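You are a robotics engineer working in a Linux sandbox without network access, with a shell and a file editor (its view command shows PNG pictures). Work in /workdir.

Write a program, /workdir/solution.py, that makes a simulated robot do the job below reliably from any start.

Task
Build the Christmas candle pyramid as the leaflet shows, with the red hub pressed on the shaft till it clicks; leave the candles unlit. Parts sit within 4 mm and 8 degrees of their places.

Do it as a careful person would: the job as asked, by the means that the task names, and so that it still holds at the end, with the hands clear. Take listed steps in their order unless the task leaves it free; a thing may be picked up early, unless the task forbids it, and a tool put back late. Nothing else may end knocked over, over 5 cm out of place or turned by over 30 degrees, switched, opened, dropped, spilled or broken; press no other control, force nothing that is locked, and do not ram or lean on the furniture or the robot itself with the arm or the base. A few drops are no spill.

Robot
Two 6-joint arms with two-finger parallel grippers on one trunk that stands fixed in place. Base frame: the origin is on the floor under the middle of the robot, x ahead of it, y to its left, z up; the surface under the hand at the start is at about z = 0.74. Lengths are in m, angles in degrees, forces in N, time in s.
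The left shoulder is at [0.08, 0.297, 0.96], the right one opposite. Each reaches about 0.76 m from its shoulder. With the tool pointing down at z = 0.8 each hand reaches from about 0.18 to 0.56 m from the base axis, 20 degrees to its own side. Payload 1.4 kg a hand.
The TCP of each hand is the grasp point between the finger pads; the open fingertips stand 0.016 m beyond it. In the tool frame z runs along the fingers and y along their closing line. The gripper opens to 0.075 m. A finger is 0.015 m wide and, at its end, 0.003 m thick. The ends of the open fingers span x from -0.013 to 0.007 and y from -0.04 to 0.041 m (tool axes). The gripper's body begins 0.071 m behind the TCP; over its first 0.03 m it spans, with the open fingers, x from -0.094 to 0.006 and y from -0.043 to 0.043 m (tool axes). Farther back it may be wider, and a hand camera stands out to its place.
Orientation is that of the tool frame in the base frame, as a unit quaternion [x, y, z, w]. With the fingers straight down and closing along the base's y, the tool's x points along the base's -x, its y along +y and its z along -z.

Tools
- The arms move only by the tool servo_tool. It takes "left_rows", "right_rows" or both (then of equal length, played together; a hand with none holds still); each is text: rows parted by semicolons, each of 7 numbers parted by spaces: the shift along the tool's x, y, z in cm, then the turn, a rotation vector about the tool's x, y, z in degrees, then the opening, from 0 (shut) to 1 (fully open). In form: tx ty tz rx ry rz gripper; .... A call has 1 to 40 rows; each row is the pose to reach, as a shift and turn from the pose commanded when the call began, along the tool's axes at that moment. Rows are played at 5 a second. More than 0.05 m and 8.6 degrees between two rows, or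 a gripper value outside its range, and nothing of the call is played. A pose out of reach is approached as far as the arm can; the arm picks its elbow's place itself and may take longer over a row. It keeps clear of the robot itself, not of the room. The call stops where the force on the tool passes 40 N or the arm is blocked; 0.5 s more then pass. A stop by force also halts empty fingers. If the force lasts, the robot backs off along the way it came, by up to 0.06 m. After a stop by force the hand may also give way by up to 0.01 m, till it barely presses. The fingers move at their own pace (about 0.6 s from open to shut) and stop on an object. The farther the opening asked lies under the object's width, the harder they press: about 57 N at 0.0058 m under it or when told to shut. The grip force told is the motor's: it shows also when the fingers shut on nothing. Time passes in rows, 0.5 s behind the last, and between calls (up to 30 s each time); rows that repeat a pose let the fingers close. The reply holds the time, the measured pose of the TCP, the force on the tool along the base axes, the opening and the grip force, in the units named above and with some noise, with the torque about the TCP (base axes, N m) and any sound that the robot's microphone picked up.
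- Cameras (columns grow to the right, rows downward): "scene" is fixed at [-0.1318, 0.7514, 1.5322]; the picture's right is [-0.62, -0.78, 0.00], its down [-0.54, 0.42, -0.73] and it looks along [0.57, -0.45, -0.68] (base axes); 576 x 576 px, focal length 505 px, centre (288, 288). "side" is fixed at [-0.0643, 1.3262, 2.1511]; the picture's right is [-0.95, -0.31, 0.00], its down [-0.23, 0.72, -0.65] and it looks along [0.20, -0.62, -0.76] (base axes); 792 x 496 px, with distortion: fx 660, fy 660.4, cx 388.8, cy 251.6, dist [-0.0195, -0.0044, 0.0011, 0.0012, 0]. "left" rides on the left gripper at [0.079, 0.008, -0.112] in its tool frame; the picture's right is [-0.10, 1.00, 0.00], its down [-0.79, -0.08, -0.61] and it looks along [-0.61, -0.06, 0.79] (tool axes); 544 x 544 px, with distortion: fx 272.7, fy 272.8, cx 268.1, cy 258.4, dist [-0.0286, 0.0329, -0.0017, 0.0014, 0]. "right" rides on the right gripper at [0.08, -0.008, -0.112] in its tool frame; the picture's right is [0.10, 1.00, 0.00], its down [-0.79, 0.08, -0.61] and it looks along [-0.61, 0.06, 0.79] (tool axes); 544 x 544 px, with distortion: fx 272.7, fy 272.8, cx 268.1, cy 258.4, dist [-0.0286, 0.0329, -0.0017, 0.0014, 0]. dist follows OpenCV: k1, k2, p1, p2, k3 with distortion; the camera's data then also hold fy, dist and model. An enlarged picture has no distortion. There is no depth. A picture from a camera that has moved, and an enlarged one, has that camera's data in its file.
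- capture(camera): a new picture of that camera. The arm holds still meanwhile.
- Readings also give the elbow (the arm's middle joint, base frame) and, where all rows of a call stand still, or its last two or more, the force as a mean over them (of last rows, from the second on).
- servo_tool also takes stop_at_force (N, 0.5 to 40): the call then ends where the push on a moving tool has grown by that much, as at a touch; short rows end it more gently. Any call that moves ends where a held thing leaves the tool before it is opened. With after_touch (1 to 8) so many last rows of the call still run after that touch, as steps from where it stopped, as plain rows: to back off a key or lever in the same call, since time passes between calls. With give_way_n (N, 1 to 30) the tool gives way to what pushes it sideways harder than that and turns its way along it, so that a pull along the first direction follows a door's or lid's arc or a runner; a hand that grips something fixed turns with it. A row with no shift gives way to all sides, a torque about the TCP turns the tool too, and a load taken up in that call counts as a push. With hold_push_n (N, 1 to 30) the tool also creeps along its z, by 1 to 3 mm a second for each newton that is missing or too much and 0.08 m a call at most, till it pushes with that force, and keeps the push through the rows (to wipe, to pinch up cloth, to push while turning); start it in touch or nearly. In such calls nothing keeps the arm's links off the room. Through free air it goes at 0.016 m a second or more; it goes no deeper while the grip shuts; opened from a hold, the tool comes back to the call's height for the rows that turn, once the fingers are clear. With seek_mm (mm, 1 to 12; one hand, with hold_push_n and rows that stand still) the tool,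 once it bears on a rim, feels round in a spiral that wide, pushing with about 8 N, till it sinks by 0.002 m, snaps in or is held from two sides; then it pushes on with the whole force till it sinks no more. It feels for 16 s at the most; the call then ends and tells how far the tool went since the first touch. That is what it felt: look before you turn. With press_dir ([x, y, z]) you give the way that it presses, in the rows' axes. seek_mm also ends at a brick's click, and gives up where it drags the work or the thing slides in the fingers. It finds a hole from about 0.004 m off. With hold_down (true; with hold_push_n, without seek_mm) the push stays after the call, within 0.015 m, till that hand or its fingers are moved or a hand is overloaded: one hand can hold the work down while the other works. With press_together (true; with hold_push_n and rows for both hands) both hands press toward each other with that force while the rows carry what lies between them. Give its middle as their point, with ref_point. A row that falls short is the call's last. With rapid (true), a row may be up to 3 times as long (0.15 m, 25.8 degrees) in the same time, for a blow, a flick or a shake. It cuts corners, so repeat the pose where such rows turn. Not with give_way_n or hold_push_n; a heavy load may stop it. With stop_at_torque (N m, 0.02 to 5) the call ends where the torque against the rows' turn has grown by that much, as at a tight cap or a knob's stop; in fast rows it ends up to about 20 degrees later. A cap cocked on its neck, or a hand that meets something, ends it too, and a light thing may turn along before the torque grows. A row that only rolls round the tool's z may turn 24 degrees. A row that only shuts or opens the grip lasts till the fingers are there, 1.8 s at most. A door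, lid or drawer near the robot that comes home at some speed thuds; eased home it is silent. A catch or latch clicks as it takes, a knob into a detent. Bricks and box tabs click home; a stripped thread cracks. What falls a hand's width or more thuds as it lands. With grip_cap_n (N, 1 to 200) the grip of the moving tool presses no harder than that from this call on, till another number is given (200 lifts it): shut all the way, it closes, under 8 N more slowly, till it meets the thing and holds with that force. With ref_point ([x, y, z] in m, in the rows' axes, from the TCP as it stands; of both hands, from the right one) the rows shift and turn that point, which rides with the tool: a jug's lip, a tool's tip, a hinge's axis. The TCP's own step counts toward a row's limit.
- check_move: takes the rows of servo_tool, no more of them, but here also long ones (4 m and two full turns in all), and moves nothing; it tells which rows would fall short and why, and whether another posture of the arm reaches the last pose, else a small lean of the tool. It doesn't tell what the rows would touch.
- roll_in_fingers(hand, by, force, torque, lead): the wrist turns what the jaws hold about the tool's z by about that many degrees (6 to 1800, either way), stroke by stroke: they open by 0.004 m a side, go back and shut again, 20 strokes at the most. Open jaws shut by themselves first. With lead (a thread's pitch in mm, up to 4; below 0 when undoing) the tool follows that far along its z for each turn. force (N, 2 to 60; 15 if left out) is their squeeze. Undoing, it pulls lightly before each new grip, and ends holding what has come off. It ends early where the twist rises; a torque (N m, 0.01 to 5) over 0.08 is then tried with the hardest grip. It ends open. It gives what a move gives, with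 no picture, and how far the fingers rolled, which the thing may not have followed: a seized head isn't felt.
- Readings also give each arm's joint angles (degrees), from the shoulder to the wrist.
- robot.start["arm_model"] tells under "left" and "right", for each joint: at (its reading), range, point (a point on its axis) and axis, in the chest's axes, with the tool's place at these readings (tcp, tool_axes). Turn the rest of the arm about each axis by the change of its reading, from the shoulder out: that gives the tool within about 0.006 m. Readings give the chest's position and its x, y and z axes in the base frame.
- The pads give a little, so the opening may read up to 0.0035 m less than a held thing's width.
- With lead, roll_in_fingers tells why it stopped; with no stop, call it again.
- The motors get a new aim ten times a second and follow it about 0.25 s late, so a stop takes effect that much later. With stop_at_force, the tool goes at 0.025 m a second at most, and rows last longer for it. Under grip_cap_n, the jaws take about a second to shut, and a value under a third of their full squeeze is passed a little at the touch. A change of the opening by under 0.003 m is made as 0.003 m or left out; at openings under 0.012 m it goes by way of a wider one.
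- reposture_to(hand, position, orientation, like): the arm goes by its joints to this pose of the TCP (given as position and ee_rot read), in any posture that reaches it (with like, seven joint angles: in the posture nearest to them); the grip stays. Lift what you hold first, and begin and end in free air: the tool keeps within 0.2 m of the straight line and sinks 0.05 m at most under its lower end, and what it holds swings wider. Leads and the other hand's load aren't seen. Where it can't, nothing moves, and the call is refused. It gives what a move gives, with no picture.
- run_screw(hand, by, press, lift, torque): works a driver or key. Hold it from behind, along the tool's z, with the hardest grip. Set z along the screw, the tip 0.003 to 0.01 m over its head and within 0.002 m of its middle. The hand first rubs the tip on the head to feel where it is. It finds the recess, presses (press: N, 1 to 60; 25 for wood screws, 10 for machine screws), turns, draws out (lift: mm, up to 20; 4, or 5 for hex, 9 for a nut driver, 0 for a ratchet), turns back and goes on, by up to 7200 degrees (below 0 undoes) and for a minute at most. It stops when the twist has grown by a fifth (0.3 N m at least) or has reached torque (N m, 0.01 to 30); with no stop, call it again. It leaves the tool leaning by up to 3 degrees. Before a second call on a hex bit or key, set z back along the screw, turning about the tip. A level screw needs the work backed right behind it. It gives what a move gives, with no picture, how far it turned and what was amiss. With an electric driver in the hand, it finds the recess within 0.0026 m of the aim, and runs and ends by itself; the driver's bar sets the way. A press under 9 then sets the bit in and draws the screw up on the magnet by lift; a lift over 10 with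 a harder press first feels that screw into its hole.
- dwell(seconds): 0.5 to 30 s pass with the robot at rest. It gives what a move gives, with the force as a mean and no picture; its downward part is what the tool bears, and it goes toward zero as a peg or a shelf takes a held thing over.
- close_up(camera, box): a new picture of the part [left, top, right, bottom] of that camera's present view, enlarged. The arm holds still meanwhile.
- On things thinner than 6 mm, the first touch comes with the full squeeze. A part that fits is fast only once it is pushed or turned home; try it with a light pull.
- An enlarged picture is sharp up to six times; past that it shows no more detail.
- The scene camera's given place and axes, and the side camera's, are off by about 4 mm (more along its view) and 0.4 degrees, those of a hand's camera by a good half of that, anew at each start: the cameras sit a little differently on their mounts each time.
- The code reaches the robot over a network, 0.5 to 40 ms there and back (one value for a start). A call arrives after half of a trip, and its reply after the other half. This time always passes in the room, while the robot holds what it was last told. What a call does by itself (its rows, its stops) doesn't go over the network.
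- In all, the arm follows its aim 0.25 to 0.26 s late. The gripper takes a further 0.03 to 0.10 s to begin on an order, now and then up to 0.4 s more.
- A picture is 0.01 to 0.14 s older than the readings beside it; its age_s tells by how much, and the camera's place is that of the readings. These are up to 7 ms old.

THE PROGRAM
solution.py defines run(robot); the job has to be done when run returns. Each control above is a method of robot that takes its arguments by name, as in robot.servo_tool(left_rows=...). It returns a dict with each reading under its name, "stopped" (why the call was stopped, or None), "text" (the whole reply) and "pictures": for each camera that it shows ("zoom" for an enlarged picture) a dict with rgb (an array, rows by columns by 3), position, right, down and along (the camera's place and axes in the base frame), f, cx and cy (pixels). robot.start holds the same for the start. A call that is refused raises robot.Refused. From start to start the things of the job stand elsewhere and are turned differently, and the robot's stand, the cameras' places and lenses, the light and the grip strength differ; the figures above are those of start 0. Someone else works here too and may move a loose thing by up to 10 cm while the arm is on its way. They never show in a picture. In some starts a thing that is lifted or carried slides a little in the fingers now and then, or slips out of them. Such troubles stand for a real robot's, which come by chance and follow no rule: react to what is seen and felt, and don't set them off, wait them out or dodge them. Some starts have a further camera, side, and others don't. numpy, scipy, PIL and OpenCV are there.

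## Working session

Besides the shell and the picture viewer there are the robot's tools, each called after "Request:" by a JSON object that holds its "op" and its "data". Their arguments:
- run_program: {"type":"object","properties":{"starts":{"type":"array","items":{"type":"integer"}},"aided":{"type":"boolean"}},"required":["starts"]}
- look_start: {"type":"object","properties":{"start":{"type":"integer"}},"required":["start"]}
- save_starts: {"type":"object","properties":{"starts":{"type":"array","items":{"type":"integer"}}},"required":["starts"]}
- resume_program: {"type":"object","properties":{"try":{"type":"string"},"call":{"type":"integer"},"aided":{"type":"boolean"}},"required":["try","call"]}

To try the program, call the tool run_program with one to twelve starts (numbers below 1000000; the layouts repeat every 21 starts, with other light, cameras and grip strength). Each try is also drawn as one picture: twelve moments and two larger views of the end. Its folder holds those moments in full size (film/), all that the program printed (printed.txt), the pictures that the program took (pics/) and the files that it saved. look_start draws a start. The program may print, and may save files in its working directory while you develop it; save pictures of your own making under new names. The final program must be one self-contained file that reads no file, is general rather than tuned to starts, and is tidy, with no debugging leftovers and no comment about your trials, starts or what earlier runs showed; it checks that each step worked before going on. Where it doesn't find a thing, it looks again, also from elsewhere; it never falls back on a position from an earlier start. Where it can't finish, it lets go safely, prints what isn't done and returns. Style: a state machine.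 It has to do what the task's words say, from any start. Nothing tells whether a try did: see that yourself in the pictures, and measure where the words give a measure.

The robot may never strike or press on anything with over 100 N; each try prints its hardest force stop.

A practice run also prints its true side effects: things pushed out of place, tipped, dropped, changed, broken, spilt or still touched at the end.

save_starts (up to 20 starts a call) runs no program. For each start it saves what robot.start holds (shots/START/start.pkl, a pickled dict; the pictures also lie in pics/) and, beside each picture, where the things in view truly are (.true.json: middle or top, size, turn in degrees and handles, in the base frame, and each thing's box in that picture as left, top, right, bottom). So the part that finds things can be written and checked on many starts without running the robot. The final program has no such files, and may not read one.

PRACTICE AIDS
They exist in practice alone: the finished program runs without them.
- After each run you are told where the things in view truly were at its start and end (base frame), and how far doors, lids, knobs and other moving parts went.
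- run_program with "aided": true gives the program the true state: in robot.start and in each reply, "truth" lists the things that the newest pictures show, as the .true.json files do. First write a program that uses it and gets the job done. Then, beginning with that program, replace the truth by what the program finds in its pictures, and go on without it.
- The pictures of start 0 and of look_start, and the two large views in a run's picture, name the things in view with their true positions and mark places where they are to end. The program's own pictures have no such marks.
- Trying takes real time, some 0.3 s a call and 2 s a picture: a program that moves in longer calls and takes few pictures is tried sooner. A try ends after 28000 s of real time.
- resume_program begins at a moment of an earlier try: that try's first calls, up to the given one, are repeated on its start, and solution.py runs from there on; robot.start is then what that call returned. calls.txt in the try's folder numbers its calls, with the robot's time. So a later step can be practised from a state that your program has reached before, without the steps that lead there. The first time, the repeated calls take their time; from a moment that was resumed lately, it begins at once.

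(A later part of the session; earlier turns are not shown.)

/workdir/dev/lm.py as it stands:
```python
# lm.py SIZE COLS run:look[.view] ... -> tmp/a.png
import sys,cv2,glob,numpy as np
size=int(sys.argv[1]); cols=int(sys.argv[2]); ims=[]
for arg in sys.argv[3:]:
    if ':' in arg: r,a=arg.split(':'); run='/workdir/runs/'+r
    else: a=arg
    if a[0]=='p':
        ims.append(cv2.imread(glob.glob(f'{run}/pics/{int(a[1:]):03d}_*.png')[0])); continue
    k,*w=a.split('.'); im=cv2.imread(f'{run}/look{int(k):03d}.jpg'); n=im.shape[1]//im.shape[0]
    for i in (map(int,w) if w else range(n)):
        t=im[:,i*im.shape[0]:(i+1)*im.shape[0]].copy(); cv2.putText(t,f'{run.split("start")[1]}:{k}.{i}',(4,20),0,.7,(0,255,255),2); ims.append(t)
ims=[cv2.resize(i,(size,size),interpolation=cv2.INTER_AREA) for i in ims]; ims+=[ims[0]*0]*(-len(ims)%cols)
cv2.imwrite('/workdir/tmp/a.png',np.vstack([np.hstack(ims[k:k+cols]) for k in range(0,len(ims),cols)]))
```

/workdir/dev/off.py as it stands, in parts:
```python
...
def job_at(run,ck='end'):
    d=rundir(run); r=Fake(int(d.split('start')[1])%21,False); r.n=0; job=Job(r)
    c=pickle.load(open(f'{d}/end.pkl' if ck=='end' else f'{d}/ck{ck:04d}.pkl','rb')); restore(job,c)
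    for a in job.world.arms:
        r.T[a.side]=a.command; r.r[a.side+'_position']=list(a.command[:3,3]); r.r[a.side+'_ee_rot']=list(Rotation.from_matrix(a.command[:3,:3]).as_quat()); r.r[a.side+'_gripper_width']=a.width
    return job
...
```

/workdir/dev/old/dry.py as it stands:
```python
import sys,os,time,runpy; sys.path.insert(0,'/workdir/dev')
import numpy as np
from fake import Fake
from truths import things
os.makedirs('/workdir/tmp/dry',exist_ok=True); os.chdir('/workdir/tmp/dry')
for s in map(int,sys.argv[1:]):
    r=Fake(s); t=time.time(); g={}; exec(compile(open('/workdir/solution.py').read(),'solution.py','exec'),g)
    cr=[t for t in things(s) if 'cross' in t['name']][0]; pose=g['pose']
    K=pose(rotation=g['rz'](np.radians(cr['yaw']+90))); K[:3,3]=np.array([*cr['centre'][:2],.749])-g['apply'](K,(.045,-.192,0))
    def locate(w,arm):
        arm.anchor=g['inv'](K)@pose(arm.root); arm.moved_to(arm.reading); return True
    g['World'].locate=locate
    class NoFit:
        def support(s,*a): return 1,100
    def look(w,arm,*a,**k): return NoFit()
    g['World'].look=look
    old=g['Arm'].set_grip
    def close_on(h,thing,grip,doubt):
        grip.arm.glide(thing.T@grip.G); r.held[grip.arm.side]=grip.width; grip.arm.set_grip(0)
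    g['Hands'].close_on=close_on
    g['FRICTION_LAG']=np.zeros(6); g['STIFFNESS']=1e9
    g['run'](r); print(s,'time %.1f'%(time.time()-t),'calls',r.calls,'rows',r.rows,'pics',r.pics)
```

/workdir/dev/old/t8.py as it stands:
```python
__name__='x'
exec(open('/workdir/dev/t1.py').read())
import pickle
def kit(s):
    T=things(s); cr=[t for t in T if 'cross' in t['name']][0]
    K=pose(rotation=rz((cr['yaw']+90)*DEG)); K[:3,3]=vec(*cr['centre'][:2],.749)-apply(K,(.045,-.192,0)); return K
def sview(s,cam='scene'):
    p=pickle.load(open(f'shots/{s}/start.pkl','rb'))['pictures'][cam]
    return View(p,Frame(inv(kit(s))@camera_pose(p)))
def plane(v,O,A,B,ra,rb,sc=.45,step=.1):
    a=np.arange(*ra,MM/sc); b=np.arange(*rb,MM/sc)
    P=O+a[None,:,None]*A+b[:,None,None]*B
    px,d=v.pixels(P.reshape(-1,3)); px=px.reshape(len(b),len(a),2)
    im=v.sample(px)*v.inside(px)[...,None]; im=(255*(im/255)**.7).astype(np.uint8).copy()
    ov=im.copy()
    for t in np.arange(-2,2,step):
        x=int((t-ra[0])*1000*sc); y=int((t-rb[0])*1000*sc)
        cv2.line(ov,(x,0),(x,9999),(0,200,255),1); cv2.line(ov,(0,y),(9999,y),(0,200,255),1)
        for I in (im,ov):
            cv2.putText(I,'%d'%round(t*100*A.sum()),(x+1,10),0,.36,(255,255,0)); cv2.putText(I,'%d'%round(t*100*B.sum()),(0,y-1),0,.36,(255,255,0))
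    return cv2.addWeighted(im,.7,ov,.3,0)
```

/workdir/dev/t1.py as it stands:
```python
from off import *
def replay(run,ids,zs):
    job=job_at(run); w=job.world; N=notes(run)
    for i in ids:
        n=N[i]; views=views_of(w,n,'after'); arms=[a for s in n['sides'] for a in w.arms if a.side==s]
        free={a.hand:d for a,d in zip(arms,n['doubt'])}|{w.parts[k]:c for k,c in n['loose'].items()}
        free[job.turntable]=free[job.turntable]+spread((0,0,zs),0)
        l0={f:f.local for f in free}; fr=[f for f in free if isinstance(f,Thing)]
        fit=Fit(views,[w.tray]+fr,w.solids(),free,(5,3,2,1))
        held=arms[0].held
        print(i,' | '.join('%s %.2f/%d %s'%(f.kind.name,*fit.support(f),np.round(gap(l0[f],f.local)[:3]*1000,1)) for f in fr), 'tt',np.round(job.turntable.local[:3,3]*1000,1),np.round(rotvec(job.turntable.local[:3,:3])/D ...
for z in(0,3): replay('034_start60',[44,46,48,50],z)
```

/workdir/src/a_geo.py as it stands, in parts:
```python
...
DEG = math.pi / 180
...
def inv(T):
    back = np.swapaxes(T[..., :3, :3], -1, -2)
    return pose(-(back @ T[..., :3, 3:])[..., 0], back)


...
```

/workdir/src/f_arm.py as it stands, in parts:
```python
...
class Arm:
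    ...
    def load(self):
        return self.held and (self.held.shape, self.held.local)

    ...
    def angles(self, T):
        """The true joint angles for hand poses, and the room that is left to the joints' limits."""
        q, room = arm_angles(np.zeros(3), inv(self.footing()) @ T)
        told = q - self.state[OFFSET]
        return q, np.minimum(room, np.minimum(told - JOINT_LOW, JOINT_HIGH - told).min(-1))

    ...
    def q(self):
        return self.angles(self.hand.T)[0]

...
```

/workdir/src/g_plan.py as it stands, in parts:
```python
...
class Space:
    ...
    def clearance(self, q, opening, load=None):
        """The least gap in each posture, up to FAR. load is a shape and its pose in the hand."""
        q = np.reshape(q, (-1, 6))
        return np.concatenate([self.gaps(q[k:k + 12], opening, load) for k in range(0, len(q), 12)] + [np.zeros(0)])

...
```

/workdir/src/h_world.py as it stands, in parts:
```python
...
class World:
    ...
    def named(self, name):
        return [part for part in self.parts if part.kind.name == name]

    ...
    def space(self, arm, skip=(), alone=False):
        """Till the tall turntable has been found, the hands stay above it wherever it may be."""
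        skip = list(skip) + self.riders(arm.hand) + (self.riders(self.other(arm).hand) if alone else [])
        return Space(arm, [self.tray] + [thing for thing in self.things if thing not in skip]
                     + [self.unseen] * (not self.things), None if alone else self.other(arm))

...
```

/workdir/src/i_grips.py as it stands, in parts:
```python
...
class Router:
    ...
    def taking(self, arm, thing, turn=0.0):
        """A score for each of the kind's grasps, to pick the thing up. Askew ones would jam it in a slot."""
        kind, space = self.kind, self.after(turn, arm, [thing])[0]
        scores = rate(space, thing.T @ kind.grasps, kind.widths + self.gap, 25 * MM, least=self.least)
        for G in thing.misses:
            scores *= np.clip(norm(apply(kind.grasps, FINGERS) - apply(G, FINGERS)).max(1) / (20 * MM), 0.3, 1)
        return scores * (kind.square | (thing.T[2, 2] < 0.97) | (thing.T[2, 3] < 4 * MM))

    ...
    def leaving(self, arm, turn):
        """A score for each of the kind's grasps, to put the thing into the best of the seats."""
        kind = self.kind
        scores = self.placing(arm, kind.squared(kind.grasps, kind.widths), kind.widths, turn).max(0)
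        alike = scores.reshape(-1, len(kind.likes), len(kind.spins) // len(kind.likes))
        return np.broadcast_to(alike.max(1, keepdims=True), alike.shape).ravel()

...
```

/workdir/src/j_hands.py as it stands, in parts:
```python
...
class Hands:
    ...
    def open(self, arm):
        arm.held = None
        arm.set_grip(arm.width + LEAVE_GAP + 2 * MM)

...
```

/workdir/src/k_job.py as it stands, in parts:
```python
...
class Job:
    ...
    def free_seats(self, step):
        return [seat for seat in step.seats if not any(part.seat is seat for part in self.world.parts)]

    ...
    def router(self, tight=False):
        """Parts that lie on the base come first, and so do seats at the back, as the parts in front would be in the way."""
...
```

```bash
cd /workdir && cat dev/off.py | head -40; for s in 105 106; do echo "--- $s"; grep -nE 'confirm candle|found|examined' runs/039_start$s/dev.txt | awk -F: '$1>600' | head -24 | cut -c1-130; done; python3 - <<'E'
import pickle,numpy as np
np.set_printoptions(precision=1,suppress=True,linewidth=170)
for s in (105,106):
    c=pickle.load(open(f'/workdir/runs/039_start{s}/end.pkl','rb'))
    for i,p in enumerate(c['parts'][:5]):
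        print(s,i,p['known'],p['parent'],p['seat'],p['local'][:3,3]*1000,p['local'][:3,2],p['failures'])
E
```

```text
# offline harness: restore a checkpoint on a stand-in robot, replay the logged looks
from base import *
import glob,pickle
from fake import Fake
_h=open('/workdir/dev/hook.py').read(); exec(_h[_h.index('_ARM='):_h.index('_choose=')])
def log(*a): print(*a)
import base as _b; _b.log=log
def rundir(run): return sorted(glob.glob(f'/workdir/runs/{run}') or glob.glob(f'/workdir/runs/{run}*'))[0]
_kinds={}; _prep=Kind.prepare
def _prep2(self,arm):
    if self.name not in _kinds: _prep(self,arm); _kinds[self.name]=self.grasps,self.widths,self.costs,self.square
    self.grasps,self.widths,self.costs,self.square=_kinds[self.name]
Kind.prepare=_prep2
make_kinds=functools.cache(make_kinds); tray_shape=functools.cache(tray_shape); palm_shape=functools.cache(palm_shape); finger_shape=functools.cache(finger_shape); camera_shape=functools.cache(camera_shape)
def job_at(run,ck='end'):
    d=rundir(run); r=Fake(int(d.split('start')[1])%21,False); r.n=0; job=Job(r)
    c=pickle.load(open(f'{d}/end.pkl' if ck=='end' else f'{d}/ck{ck:04d}.pkl','rb')); restore(job,c)
    for a in job.world.arms:
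        r.T[a.side]=a.command; r.r[a.side+'_position']=list(a.command[:3,3]); r.r[a.side+'_ee_rot']=list(Rotation.from_matrix(a.command[:3,:3]).as_quat()); r.r[a.side+'_gripper_width']=a.width
    return job
def set_state(w,st):
    fr=w.parts+[None]*0
    for a,d in zip(w.arms,st['arms']):
        a.hand.local=d['T']; a.camera.local=d['cam']; a.stalk.local=pose(d['cam'][:3,3]); a.width=d['width']; a.gain=d['gain']; a.held=None
        for f,s in zip(a.fingers,(1,-1)): f.local=pose((0,s*a.width/2,0))
    for t,(n,T,p) in zip(w.parts,st['things']):
        t.known=n!='?'; t.parent=None; t.local=T
    for t,(n,T,p) in zip(w.parts,st['things']):
        if p is not None:
            Frame.attach(t,w.parts[p] if p>=0 else w.arms[p+2].hand)
            if p<0: w.arms[p+2].held=t
def notes(run):
    d=rundir(run); L=load(d); P={}
    for e in L:
        if e['name']!='note' and e['r']['pictures'] and e['name']!='start': P[e['pic']]=e
    return {e['kw']['id']:dict(e['kw'],n=e['n'],get=lambda e=e:[(pic(d,P[k]),s) for k,s in e['kw']['pics']]) for e in L if e['name']=='note' and e['tag']=='fit'}
def views_of(w,n,when='after'):
    set_state(w,n[when]); arm={a.side:a for a in w.arms}
    return [View(p,arm[s].camera,arm[s].gain) for p,s in n['get']()]
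def kept(w,N,ids):
--- 105
795:   confirm candle 0.96/133 [-0.07  0.08 -0.58  0.    0.   -0.  ]
796:   confirm candle 0.89/175 [-4.22  0.91 -3.93  0.32 -9.67  4.11]
797:   confirm candle 0.94/97 [ 0.23  0.37 -1.33  0.   -0.01  0.01]
805:   confirm candle 0.94/68 [ 0.15 -0.21  1.13 -0.   -0.   -0.03]
1165:   confirm candle 0.98/175 [ 0.34  0.49 -0.5  -0.03 -3.02 -0.61]
1173:   confirm candle 0.97/67 [-0.04 -0.61  0.52 -0.01 -0.    0.02]
1174:   confirm candle 0.90/106 [ 0.26 -0.28 -0.65  0.01 -0.   -0.06]
1175:   confirm candle 0.80/115 [-0.94 -0.32  0.28 -0.01 -0.    0.09]
1206:   confirm candle 0.96/192 [ 0.11 -0.26 -0.34  0.01 -0.06  0.28]
1214:   confirm candle 0.91/66 [ 0.16 -0.23  0.84 -0.   -0.   -0.02]
1215:   confirm candle 0.91/86 [ 0.01  0.23  0.21 -0.    0.    0.03]
1216:   confirm candle 0.77/116 [-0.43 -0.28 -0.01 -0.01 -0.    0.05]
1232:   examined snowman True [-0.34  0.48 -0.23  0.25 -0.49  5.19]
1253:   confirm candle 0.97/143 [-0.09  0.51  0.39  0.   -0.65  0.11]
1261:   confirm candle 0.90/52 [-0.5  -0.26  1.22 -0.01 -0.    0.01]
1262:   confirm candle 0.86/86 [-0.03 -0.06 -0.16  0.    0.   -0.01]
1263:   confirm candle 0.87/131 [-0.82 -0.42 -0.23 -0.01 -0.    0.11]
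1294:   confirm candle 0.99/157 [ 0.37 -0.12 -0.31 -0.    0.33 -0.24]
1302:   confirm candle 0.95/55 [-0.4   0.28  1.01 -0.01  0.    0.04]
1303:   confirm candle 0.91/85 [-0.07  0.03  0.18 -0.    0.    0.01]
1304:   confirm candle 0.86/118 [-0.29 -0.12 -0.28 -0.01 -0.    0.08]
1335:   confirm candle 0.97/194 [-0.3  -0.17  0.14  0.    0.77  0.41]
1343:   confirm candle 0.97/38 [-0.31  0.07  0.99 -0.    0.    0.02]
1344:   confirm candle 0.80/99 [-0.1   0.15  0.22  0.    0.   -0.04]
--- 106
1117:   confirm candle 0.88/138 [ 0.37  0.07 -1.27  0.    0.    0.  ]
1118:   confirm candle 0.88/141 [ 0.26  0.1  -0.78  0.01  0.02 -0.01]
1119:   confirm candle 0.00/188 [-0.  0. -0.  0.  0.  0.]
1127:   confirm candle 0.88/50 [-0.12  0.32  0.38  0.    0.   -0.02]
1138:   confirm candle 0.00/144 [ 0.17 -0.11  0.32  0.    0.    0.  ]
1139:   confirm candle 0.00/101 [ 0.02 -0.1   0.06  0.    0.   -0.  ]
1140:   confirm candle 0.00/148 [ 0.16 -0.05 -0.3  -0.   -0.    0.  ]
1141:   found candle 0.97 [  62.82 -260.92    6.19] tilt 88 yaw -90
1248:   confirm candle 0.93/206 [ 0.17  0.11  0.07  0.23 -0.82  0.05]
1256:   confirm candle 0.82/125 [ 0.14 -0.1  -0.53 -0.   -0.    0.  ]
1257:   confirm candle 0.88/111 [-0.12 -0.08 -0.99  0.   -0.    0.  ]
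1258:   confirm candle 0.92/65 [-0.54  0.25  0.63  0.    0.   -0.01]
1272:   examined tree True [-0.26 -0.54  0.41  0.19  0.04 -0.  ]
1294:   confirm candle 0.97/209 [-0.05 -0.08  0.08  0.01 -0.02 -0.05]
1302:   confirm candle 0.80/127 [ 0.1   0.02 -1.01 -0.   -0.    0.  ]
1303:   confirm candle 0.81/96 [-0.6  -0.17 -0.79  0.01  0.   -0.01]
1304:   confirm candle 0.68/38 [-0.13  0.1  -0.01  0.    0.   -0.02]
1335:   confirm candle 0.94/161 [ 0.1  -0.54 -0.56 -0.1   0.35 -0.35]
1343:   confirm candle 0.85/98 [ 0.04 -0.09 -0.5   0.   -0.   -0.  ]
1344:   confirm candle 0.77/52 [ 0.5  -0.43 -1.26  0.    0.01 -0.  ]
1345:   confirm candle 0.81/52 [ 0.52 -0.82 -1.45  0.    0.01 -0.06]
1376:   confirm candle 0.97/184 [-0.11  0.29  0.55  0.01 -0.03  0.18]
1384:   confirm candle 0.90/124 [ 0.18 -0.03 -0.47  0.   -0.    0.  ]
1385:   confirm candle 0.84/82 [ 0.11 -0.32 -0.63 -0.   -0.    0.  ]
105 0 True None None [ 4.4  0.7 -0. ] [0. 0. 1.] 0
105 1 True 0 9 [85.1  0.5  5.4] [ 0. -0.  1.] 0
105 2 True 0 10 [-0.4 85.   6.1] [ 0. -0.  1.] 0
105 3 True None None [  47.5 -257.     7. ] [-1. -0.  0.] 1
105 4 True 0 11 [  0.5 -84.6   6.3] [ 0. -0.  1.] 11
106 0 True None None [-1.2 -8.6 -0. ] [-0. -0.  1.] 0
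106 1 True 0 10 [-0.3 85.3  6.5] [ 0. -0.  1.] 0
106 2 True 0 11 [  0.3 -85.2   6.5] [0. 0. 1.] 9
106 3 True None None [  62.9 -260.9    6.3] [-1.  -0.3  0. ] 2
106 4 True 0 9 [85.3 -0.2  6.7] [0. 0. 1.] 0
```

```bash
cd /workdir && cat dev/t8.py; cat src/c_parts* | sed -n 1,118p
```

```text
from why import *
import sys
run=sys.argv[1]
for ck in map(int,sys.argv[2:]):
    job=job_at(run,ck); w=job.world; job.step=next(s for s in job.steps if job.free_seats(s)); k=w.kinds['paddle']
    print('ck',ck,job.step.name,'base',job.base.T[:3,3]*1000)
    loose=[p for p in w.named('paddle') if not p.parent]
    for tight in (False,True):
        R=Router(w,loose,job.steps[-1].seats,job.turntable,job.route,tight)
        for t in loose:
            print('  tight',tight,np.round(t.middle*1000),'buried',buried(w,t),[(a.side,int((R.taking(a,t)>0).sum()),round(float(R.taking(a,t).max())*1000,1)) for a in w.arms])


# ---------------------------------------------------------------------------------------------
# The kit. The world frame is the tray's: origin on its top, x away from the robot, y to the left.
# ---------------------------------------------------------------------------------------------

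TABLE_EDGE = -265 * MM
PADS = vec(-3, 0, 6) * MM


def tray_shape():
    """The board with its racks for pillars, candles, figures and paddles."""
    s = Shape(2.5, 4.5).box(-212, 129.6, -380, 380, -9, 0, TRAY, foot=False)
    s.box(-102, -74, -290, -124, 0, 12, TRAY).box(-176, -148, -215, -39, 0, 12, TRAY).box(-178, -146, -16, 128, 0, 10, TRAY)
    for y in (0, 56, 112):
        s.disc((-162, y), 3.5, 10, HOLE, TRAY)
    for x in (-140.1, -4.1):
        s.box(x - 12.9, x + 12.7, 153, 337, 0, 20, TRAY).box(x + 44.2, x + 49.8, 153, 337, 0, 19.8, TRAY)
        for y in (170, 245, 320):
            s.mark(rectangle(x - 6.1, x + 6.1, y - 3.9, y + 3.9), 20, HOLE, TRAY)
    return s.done()


def base_shape():
    s = Shape(1.5, 5).prism(ring(102.7 / math.cos(math.pi / 8), 8, math.pi / 8), 0, 18, TEAK)
    for centre in ring(73.5, 4, math.pi / 4):
        s.disc(centre, 4.6, 18, HOLE, TEAK)
    for centre in ring(85, 4):
        s.disc(centre, 7.4, 18, HOLE, BRASS).disc(centre, 15, 18, BRASS, TEAK)
    return s.disc((0, 0), 4.2, 18, HOLE, BRASS).disc((0, 0), 8, 18, BRASS, TEAK).done(4)


def cross_shape():
    s = Shape()
    for k in range(2):
        s.prism(rectangle(-85.2, 85.2, -10.7, 10.7, 5.5), 0, 9, TEAK, pose(rotation=rz((k + 0.5) * math.pi / 2)))
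    for centre in ring(73.5, 4, math.pi / 4):
        s.disc(centre, 5, 9, HOLE, TEAK)
    s.lathe([(17, 0), (17, 9), (13.7, 11.5), (13.7, 22.5), (12.2, 24)], TEAK)
    return s.disc((0, 0), 4.9, 24, HOLE, TEAK).done(4)


def turntable_shape():
    s = Shape().lathe([(55.9, 13.9), (55.9, 23.05)], WHITE, creases=(1,))
    s.lathe([(2.5, 0), (3.7, 2), (3.7, 13.9)], PINE)
    s.lathe([(4, 23.05), (4, 163), (3, 164), (2.5, 164), (2.5, 177.6), (1.3, 180)], PINE)
    for centre in ring(35, 3, math.pi):
        s.disc(centre, 3.4, 23.05, HOLE, WHITE)
    return s.done(3)


def hub_shape():
    s = Shape().lathe([(27, 0), (28.9, 2), (28.9, 20)], RED, creases=(2,))
    s.lathe([(7, 20), (5, 24), (8, 31), (6.2, 36.6), (4.2, 38)], RED)
    for k in range(6):
        s.mark(rectangle(13.2, 24.8, -3.7, 3.7) @ rz(k * math.pi / 3)[:2, :2].T, 20, HOLE, RED)
    return s.done(6)


def pillar_shape():
    half = [(8, 10), (8, 24.3), (5.6, 28.5), (7.6, 33.3), (5.6, 38.5), (7.5, 48.5)]
    return Shape().lathe([(2.6, 0), (4, 1.8), (4, 10)] + half + [(r, 136 - z) for r, z in half[::-1]]
                         + [(4, 126), (4, 135), (2.5, 137)], PINE).done()


def candle_shape():
    return Shape().lathe([(5.8, 0), (7, 1.5), (7, 66), (1.3, 74)], RED).done()


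def tree_shape():
    s = Shape().lathe([(1.8, 0), (3, 1.2), (3, 7), (9, 7), (9, 10), (4.5, 10), (4.5, 15)], PINE)
    return s.lathe([(15, 15), (15, 23.6), (10.5, 28), (12, 28), (12, 36.7), (7.7, 41), (9, 41), (9, 49.7), (5, 54),
                    (6, 54), (0.7, 67)], GREEN).done()


def snowman_shape():
    """It faces along x."""
    s = Shape().lathe([(1.8, 0), (3, 1.2), (3, 7)], PINE)
    s.lathe([(8.6, 7), (11.9, 10.8), (13.7, 15), (14, 19.2), (13.2, 23.5), (11, 27.7), (8.6, 30.2)], WHITE)
    s.lathe([(9.2, 30.2), (9.2, 32.6)], RED).lathe([(8, 32.6), (9.5, 35.4), (10, 38.4), (9.4, 41.7), (7.6, 45)], WHITE)
    for radius, angle, z in ((14.6, 0, 19), (13.5, 0, 24.5), (10, 21, 42), (10, -21, 42)):
        s.spot(polar(radius, angle * DEG, z), HOLE)
    for radius in (11, 12, 13, 14):
        s.spot(vec(radius, 0, 38.5), ORANGE)
    return s.lathe([(11, 45), (11, 47.4), (7, 47.4), (7, 59)], BLACK).done()


def paddle_shape():
    """Origin at the middle of the tenon's end; x along the stem, z up."""
    along = pose((0, 0, 0), vec((0, 0, 1), (1, 0, 0), (0, 1, 0)))
    s = Shape().prism(rectangle(-5, 5, 13, 23.7, 0.7), -5.1, 56.7, PINE, along, sharp=False)
    s.box(-5.1, 5.1, -3.1, 3.1, 0, 13, PINE, sharp=False)
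    half = vec((52.3, 9), (96, 21.8), (99.5, 21.4), (102.4, 19.4), (106.8, 12.8), (110.7, 4.7))
    s.prism(np.vstack([half * (1, -1), half[::-1]]), -1, 1, PINE, pose((0, 0, 18.3), rx(30.5 * DEG)), sharp=False)
    return s.done()


def finger_shape(side):
    """The finger on the tool's +y or -y side, measured from its pad."""
    s = Shape(1.5)
    cuts = [with_z(rectangle(back, 6, *sorted((side * inner, side * outer))), z) for z, back, inner, outer in
            ((14.5, -6.4, 0, 2.7), (-12, -30, 0.9, 7.1), (-50, -64, 2.7, 23.2), (-63.5, -97, 2.7, 24.5))]
    for upper, lower in zip(cuts, cuts[1:]):
        s.loft(lower, upper, BLACK, sharp=False, foot=False, lid=upper is cuts[0])
    s.box(-97, 7, *sorted((side * -8, side * 25)), -72, -63.5)
    return s.done()


def palm_shape():
    """The gripper's body and motor."""
    s = Shape(grain=7).box(-95, 7, -44, 44, -92, -64).box(-95, -70, -16, 16, -112, -92)
    return s.prism(ring(30, 12, 0, (-44, 0)), -196, -92).done()


def camera_shape():
    """The hand camera on its stalk, in the tool's axes but from the lens."""
    s = Shape().box(-98, 0, -6, 6, -18, -6)
    return s.box(-12, 12, -14, 14, -26, -3, frame=pose(rotation=ry(-38 * DEG))).done()
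```

```bash
cd /workdir/dev && cat why.py | head -40; cat > t10.py <<'E'
from why import *
import sys
for run in sys.argv[1:]:
    job=job_at(run); w=job.world; job.step=next(s for s in job.steps if job.free_seats(s))
    loose=[p for p in w.named(job.step.name) if not p.parent]
    print(run,job.step.name,[np.round(p.middle*1000) for p in loose],'stand',inv(w.arms[0].stand)[:3,3])
    for tight in (False,True):
        R=job.router(tight); k=R.kind
        for a in w.arms:
            s=R.taking(a,loose[0]); print(' tight',tight,a.side,'take',(s>0).sum(),'%.1f'%(s.max()*1000),sorted(set(np.round(np.arccos(-k.grasps[s>0,2,2])/DEG).astype(int).tolist())),'leave',(R.leaving(a,0.)>0).sum(),sorted(set(np.round(np.arccos(-k.grasps[R.leaving(a,0.)>0,2,2])/DEG).astype(int).tolist())))
            T=loose[0].T@k.grasps; q,room=a.angles(T); ok=room>0.04; print('    reachable',ok.sum(), 'best clear', (w.space(a,loose,alone=True).clearance(q[ok],0.03).max()*1000 if ok.any() else None))
E
python3 t10.py 039_start105 039_start106; cd ..; ls runs/039_start106/pics | tail -3; rm -f tmp/a.png; grep -n 'look' runs/039_start106/dev.txt | tail -12 | cut -c1-60
```

```text
from dry import *
def why(w,a,q,opening,skip):
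    out={}
    for t in [w.tray]+[t for t in w.things if t not in skip]:
        d=hand_distance(a,apply(inv(a.pose_at(q)),apply(t.T,t.shape.skin)),opening).min()
        if d<.005: out[getattr(getattr(t,'kind',0),'name','tray')]=round(float(d)*1000,1)
    T,balls=a.pose_at(q),a.balls_at(q); c=apply(T,hand_points(a,opening,'corners'))
    for i in range(len(ROOM)):
        for n,d in (('room',box_distance(c,ROOM[i:i+1]).min()),('roomball',(box_distance(balls,ROOM[i:i+1])-LINK_RADII).min())):
            if d<.005: out[n+str(i)]=round(float(d)*1000,1)
    d=box_distance(apply(inv(a.stand),c),TRUNK).min()-.005
    if d<.005: out['trunk']=round(float(d)*1000,1)
    d=(box_distance(apply(inv(a.stand),balls[5:]),TRUNK)-LINK_RADII[5:]).min()
    if d<.005: out['trunkball']=round(float(d)*1000,1)
    return out
if __name__=='__main__':
  for L in map(int,sys.argv[1:]):
    job=at_end(L); w=job.world; R=job.router(); k=R.kind
    for t in R.things:
        if any(R.taking(a,t).any() for a in w.arms): continue
        print('L',L,k.name,t.T[:3,3]*1000,'x',t.T[:3,0],'z',t.T[:3,2])
        for a in w.arms:
            T=t.T@k.grasps; q,room=a.angles(np.array([T,T@pose((0,0,-BACK_OFF)),shifted(T,EZ*.025)])); room=room.min(0); ok=np.flatnonzero(room>.04)
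            sp=w.space(a,[t],alone=True); c=np.array([[sp.clearance(q[s,i],k.widths[i]+TAKE_GAP)[0] for s in range(3)] for i in ok]).reshape(-1,3)
            print(' ',a.side,len(ok))
            for j in np.argsort(-c.min(1))[:4]:
                i=ok[j]; print('    ',c[j]*1000,'z',T[i,:3,2],'x',T[i,:3,0],'w %.0f'%(k.widths[i]*1000),apply(k.grasps[i],(-.003,0,.008))*1000,why(w,a,q[c[j].argmin(),i],k.widths[i]+TAKE_GAP,[t]))
039_start105 candle [array([  11., -257.,    8.])] stand [0.5  0.21 0.74]
 tight False left take 0 0.0 [] leave 900 [0, 6, 12, 15, 24, 30, 36, 42, 45, 48, 54, 60]
    reachable 360 best clear -4.818994469195464
 tight False right take 0 0.0 [] leave 324 [36, 42, 48, 54, 60]
    reachable 240 best clear 0.5175766786193838
 tight True left take 0 0.0 [] leave 900 [0, 6, 12, 15, 24, 30, 36, 42, 45, 48, 54, 60]
    reachable 360 best clear -4.818994469195464
 tight True right take 1 4.5 [75] leave 324 [36, 42, 48, 54, 60]
    reachable 240 best clear 0.5175766786193838
039_start106 candle [array([  27., -271.,    7.])] stand [0.46 0.01 0.75]
 tight False left take 0 0.0 [] leave 756 [0, 15, 24, 30, 36, 42, 45, 48, 54, 60]
    reachable 161 best clear -45.49830108469964
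 tight False right take 0 0.0 [] leave 756 [0, 15, 24, 30, 36, 42, 45, 48, 54, 60]
    reachable 232 best clear -5.4360083573979745
 tight True left take 0 0.0 [] leave 756 [0, 15, 24, 30, 36, 42, 45, 48, 54, 60]
    reachable 161 best clear -45.49830108469964
 tight True right take 0 0.0 [] leave 756 [0, 15, 24, 30, 36, 42, 45, 48, 54, 60]
    reachable 232 best clear -5.4360083573979745
997_zoom.png
998_zoom.json
998_zoom.png
1584:     look 373 tray 0.71/633 | l   0.2  -0.7  -0.1   0.0
1585:     look 374 tray 0.84/761 | l   2.0   1.1   1.6   0.0
1586:     look 375 tray 0.84/722 | l  -1.6   1.5  -0.5   0.1
1587:     look 376 tray 0.82/750 | l  -0.6  -0.4  -0.3  -0.1
1588:     look 377 tray 0.77/744 | l   0.4  -0.6  -0.1  -0.0
1589:     look 378 tray 0.80/814 | l  -1.2  -0.4   0.2   0.0
1590:     look 379 tray 0.70/726 | r  -1.5  -0.1  -0.3   0.0
1591:     look 380 tray 0.84/845 | r   3.8  -0.4   0.6   0.0
1592:     look 381 tray 0.79/597 | r  -0.3   2.2  -0.6   0.0
1593:     look 382 tray 0.81/589 | r  -1.4  -1.2  -0.5  -0.1
1594:     look 383 tray 0.75/784 | r  -0.8  -0.5  -0.4  -0.1
1616:     look 384 tray 0.85/288 | r   1.3  -1.2   0.1  -0.1
```

```bash
cd /workdir/dev && rm -f ../tmp/a.png; python3 lm.py 420 4 039_start105:128.1 039_start105:127.1 039_start106:127.1 039_start122:142.1 039_start105:178.2 039_start105:178.3 039_start105:186.1 039_start105:186.2 039_start122:143.2 039_start122:143.3 039_start106:128.2 039_start106:128.3
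```

```text
(no output)
```

View /workdir/tmp/a.png

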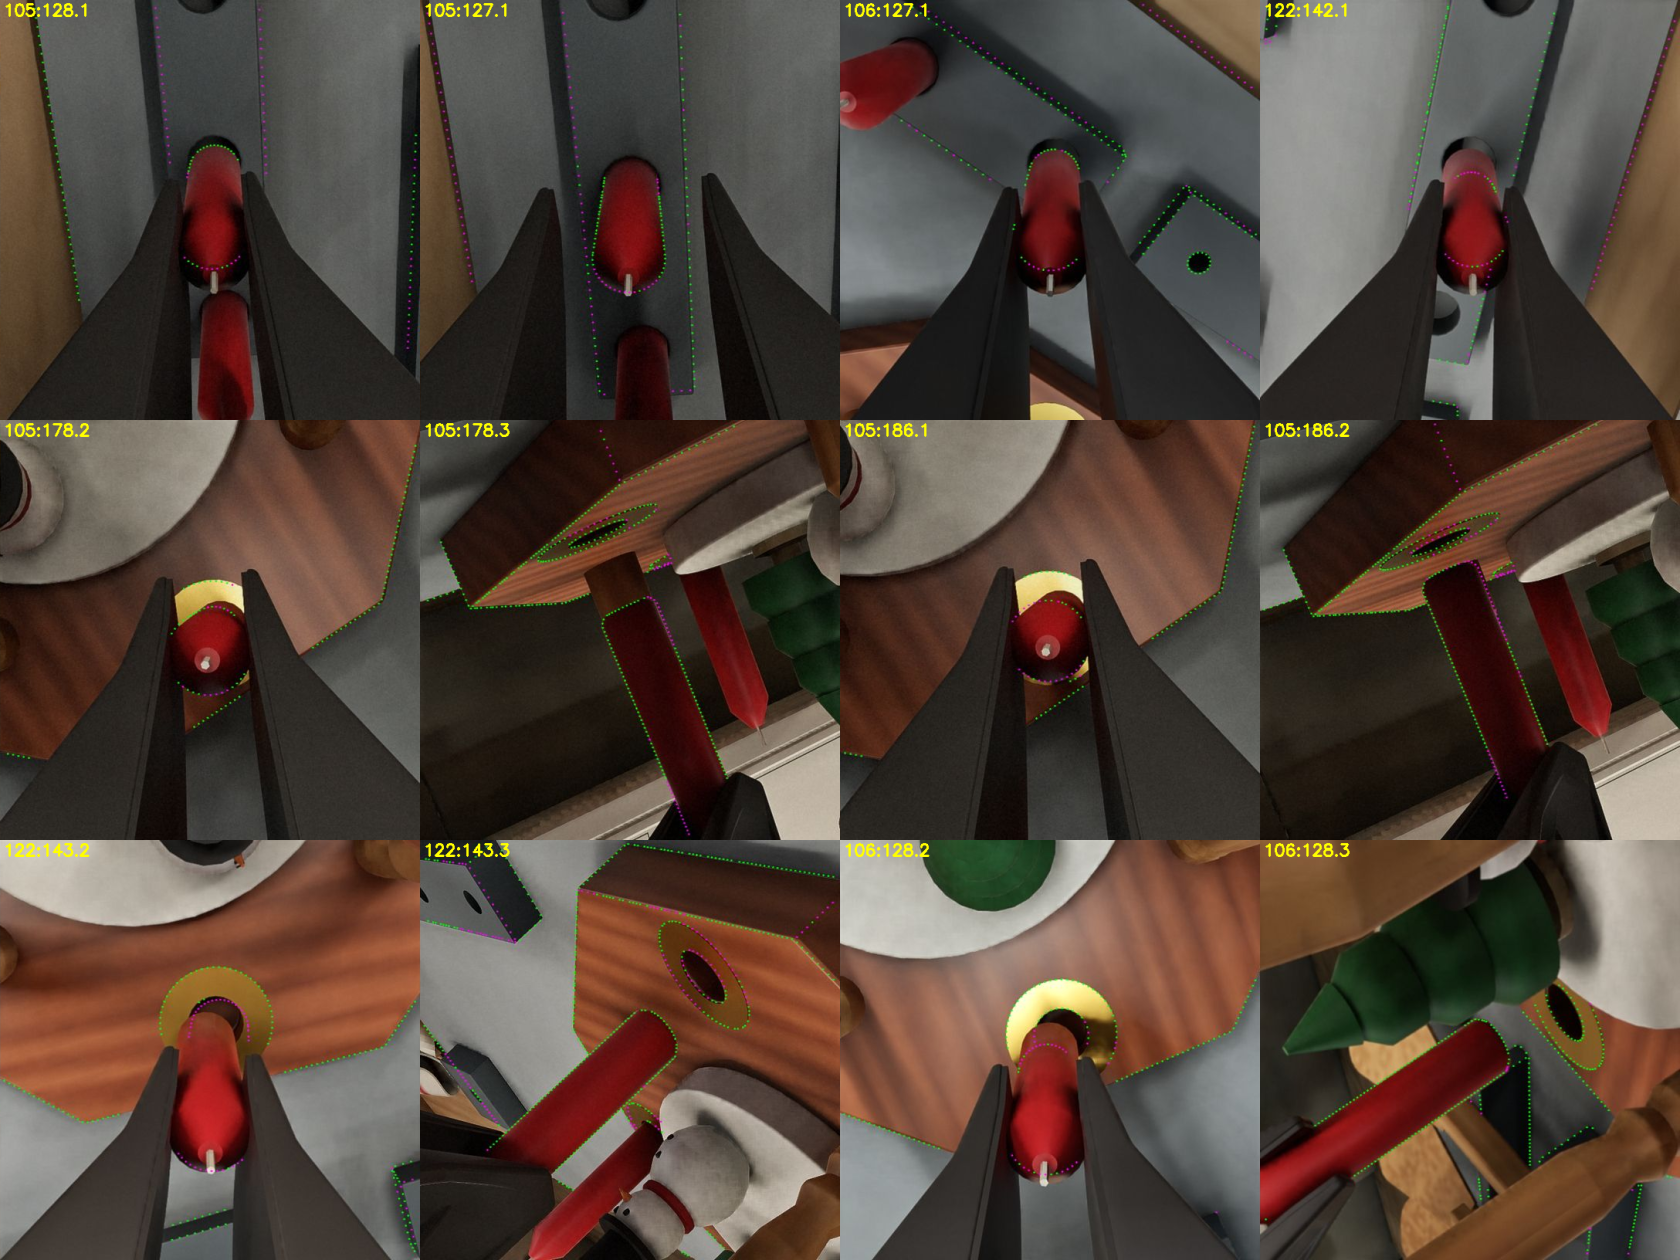

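```bash
cd /workdir && awk '/^== /{n=$4} n>=756 && n<=985' runs/039_start105/dev.txt | grep -E '^   (at|final)|^==' | cut -c1-120 | awk 'NR<=34 || NR>44'; cd dev;  rm -f ../tmp/a.png; python3 lm.py 420 4 039_start105:180.1 039_start105:180.2 039_start105:189.1 039_start105:189.2 039_start105:209.1 039_start105:209.2 039_start105:215.1 039_start105:215.2
```

```text
== plan call 756 cpu 127
== put call 756 cpu 128
   at [ -1.7   -1.16 -17.14] [ 1.39 -0.85 -0.  ] short [-2.43  1.01 -0.75] [-5.    5.2   0.03]
   at [ 1.82  1.53 -5.69] [ 0.86 -0.48 -0.  ] short [-0.31  0.62 -1.01] [-0.72  0.6   1.19]
   at [ 0.76  0.44 -4.85] [ 0.88 -0.42 -0.  ] short [-0.21 -0.28 -0.36] [-6.82  5.4   1.2 ]
   at [-2.45 -0.62  0.47] [-0.41  0.48  0.  ] short [-2.18 -1.82 -3.64] [ 4.17 -5.4   1.76]
   at [-0.48  1.22 -5.46] [ 0.29 -0.17 -0.  ] short [-0.99 -0.64 -0.67] [-2.39  1.8  -0.44]
   at [-1.67 -0.87  0.24] [-0.43  0.52  0.  ] short [-1.75 -0.78 -3.87] [-0.63  0.9   2.09]
   at [-0.93  0.29 -6.57] [0.01 0.28 0.  ] short [-0.96  0.32 -1.77] [-6.12  5.2   1.51]
   at [-0.95 -1.72  0.16] [-0.95  0.45  0.  ] short [-1.26 -0.11 -4.14] [-1.97 -2.61  4.46]
   at [ 1.3  -0.85 -2.72] [0.06 0.03 0.  ] short [ 0.02 -0.43  0.83] [-3.89  1.7  -0.66]
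   at [-3.59 -2.   -0.09] [-0.65  0.69  0.  ] short [-3.04 -1.16 -3.25] [ 5.44 -5.21  3.38]
   at [-0.62 -1.49 -5.19] [-0.3   0.16  0.  ] short [-0.56 -0.59 -0.39] [ 1.31 -1.3  -0.38]
   at [-2.47 -0.14  0.34] [-0.25  0.6   0.  ] short [-2.26 -1.18 -3.61] [-5.63  5.1   1.82]
   at [-0.08 -0.24 -5.3 ] [-0.12  0.05  0.  ] short [-1.1   0.31 -0.47] [ 4.1  -2.7  -0.24]
   at [-1.61  0.41  0.32] [-0.38  0.49  0.  ] short [-1.79  0.2  -3.48] [ 4.26 -7.4   2.26]
   at [ 0.01 -0.8  -6.13] [-0.01  0.09  0.  ] short [ 0.07 -0.8  -1.08] [-3.28  2.8  -1.15]
   at [-3.4  -0.13  0.24] [-0.15  0.75  0.  ] short [-2.83 -1.1  -3.56] [ 3.26 -3.4   2.65]
   at [ 1.24 -1.08 -4.31] [-0.16 -0.12 -0.  ] short [ 0.42 -0.85 -0.05] [ 4.62 -4.   -1.43]
   at [-1.91  0.32  0.56] [-0.01  0.38  0.  ] short [-1.13 -0.85 -3.06] [-5.    3.7  -0.17]
== recover call 839 cpu 134
== plan call 845 cpu 135
== put call 845 cpu 135
   at [ -1.46  -2.11 -13.56] [-1.69  1.24  0.  ] short [ 0.38 -0.72  1.11] [ 5.72 -4.3  -0.92]
   at [-0.03  0.29 -6.6 ] [0.01 0.18 0.  ] short [-0.31 -0.33 -1.49] [-2.43  0.6   1.76]
   at [-1.95 -1.2   0.34] [-0.54  0.35  0.  ] short [-2.25 -1.31 -3.67] [ 0.64 -1.21  3.81]
   at [ 0.77 -1.53 -3.61] [-0.13 -0.15 -0.  ] short [-0.12 -1.14  1.12] [-0.88  0.4  -1.51]
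   at [-2.15  0.2   0.49] [0.02 0.67 0.  ] short [-0.86 -0.72 -2.66] [-3.03  2.4   1.76]
   at [ 0.42  0.14 -5.76] [-0.2  -0.25 -0.  ] short [-0.36 -0.15 -1.45] [-1.72  0.4   1.27]
   at [-0.83 -0.23  0.42] [-0.01 -0.22 -0.  ] short [-1.05 -0.94 -3.89] [-0.24 -1.1   2.39]
   at [-1.61 -0.89  0.83] [-1.73  1.07  0.  ] short [-0.22 -0.9  -7.21] [-1.97 -6.02 11.06]
   at [ 0.81 -2.14 -2.73] [-0.19 -0.43 -0.  ] short [ 0.42 -1.05  1.43] [-0.06  0.   -2.2 ]
   at [ 0.22 -1.74 -3.98] [-0.14 -0.42 -0.  ] short [ 0.01 -2.05  1.51] [ 1.04  0.81 -2.58]
   at [-4.05 -0.09  0.36] [-0.16  0.75  0.  ] short [-2.6  -0.98 -2.06] [ 4.   -3.5   0.26]
== plan call 946 cpu 140
== put call 946 cpu 141
   at [ -2.12  -0.47 -16.91] [-0.54  0.31  0.  ] short [-0.65 -0.37 -2.06] [-5.82  5.39  0.62]
   at [ 2.48 -0.63 -2.16] [ 0.11 -0.45 -0.  ] short [ 0.53 -0.33  1.64] [ 4.62 -4.49 -1.13]
   at [ 0.43 -0.53 -5.84] [-0.1  -0.07 -0.  ] short [ 0.85 -0.71  0.13] [-3.1   2.1  -0.45]
   at [-2.29 -0.57  0.46] [-0.18  0.24  0.  ] short [-1.92 -0.24 -2.57] [ 2.77 -3.2   2.24]
   at [ 0.06 -0.9  -3.34] [-0.04  0.09  0.  ] short [ 0.06 -0.4   1.67] [ 2.42 -2.2  -1.07]
   at [ 1.   -0.61  5.05] [ 0.37 -0.11 -0.  ] short [ 1.31 -1.02  1.39] [-0.18 -0.4  -1.3 ]
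   at [ 0.41  0.22 12.3 ] [-0.3  -0.22 -0.  ] short [ 0.09 -0.46  1.54] [ 4.66 -5.5   3.16]
   final [-0.49 -0.43 -0.29 -0.27 -0.38 -0.  ] at [  0.51 -84.6    6.29]
== verify call 985 cpu 143
== choose call 985 cpu 143
== survey call 985 cpu 143
```

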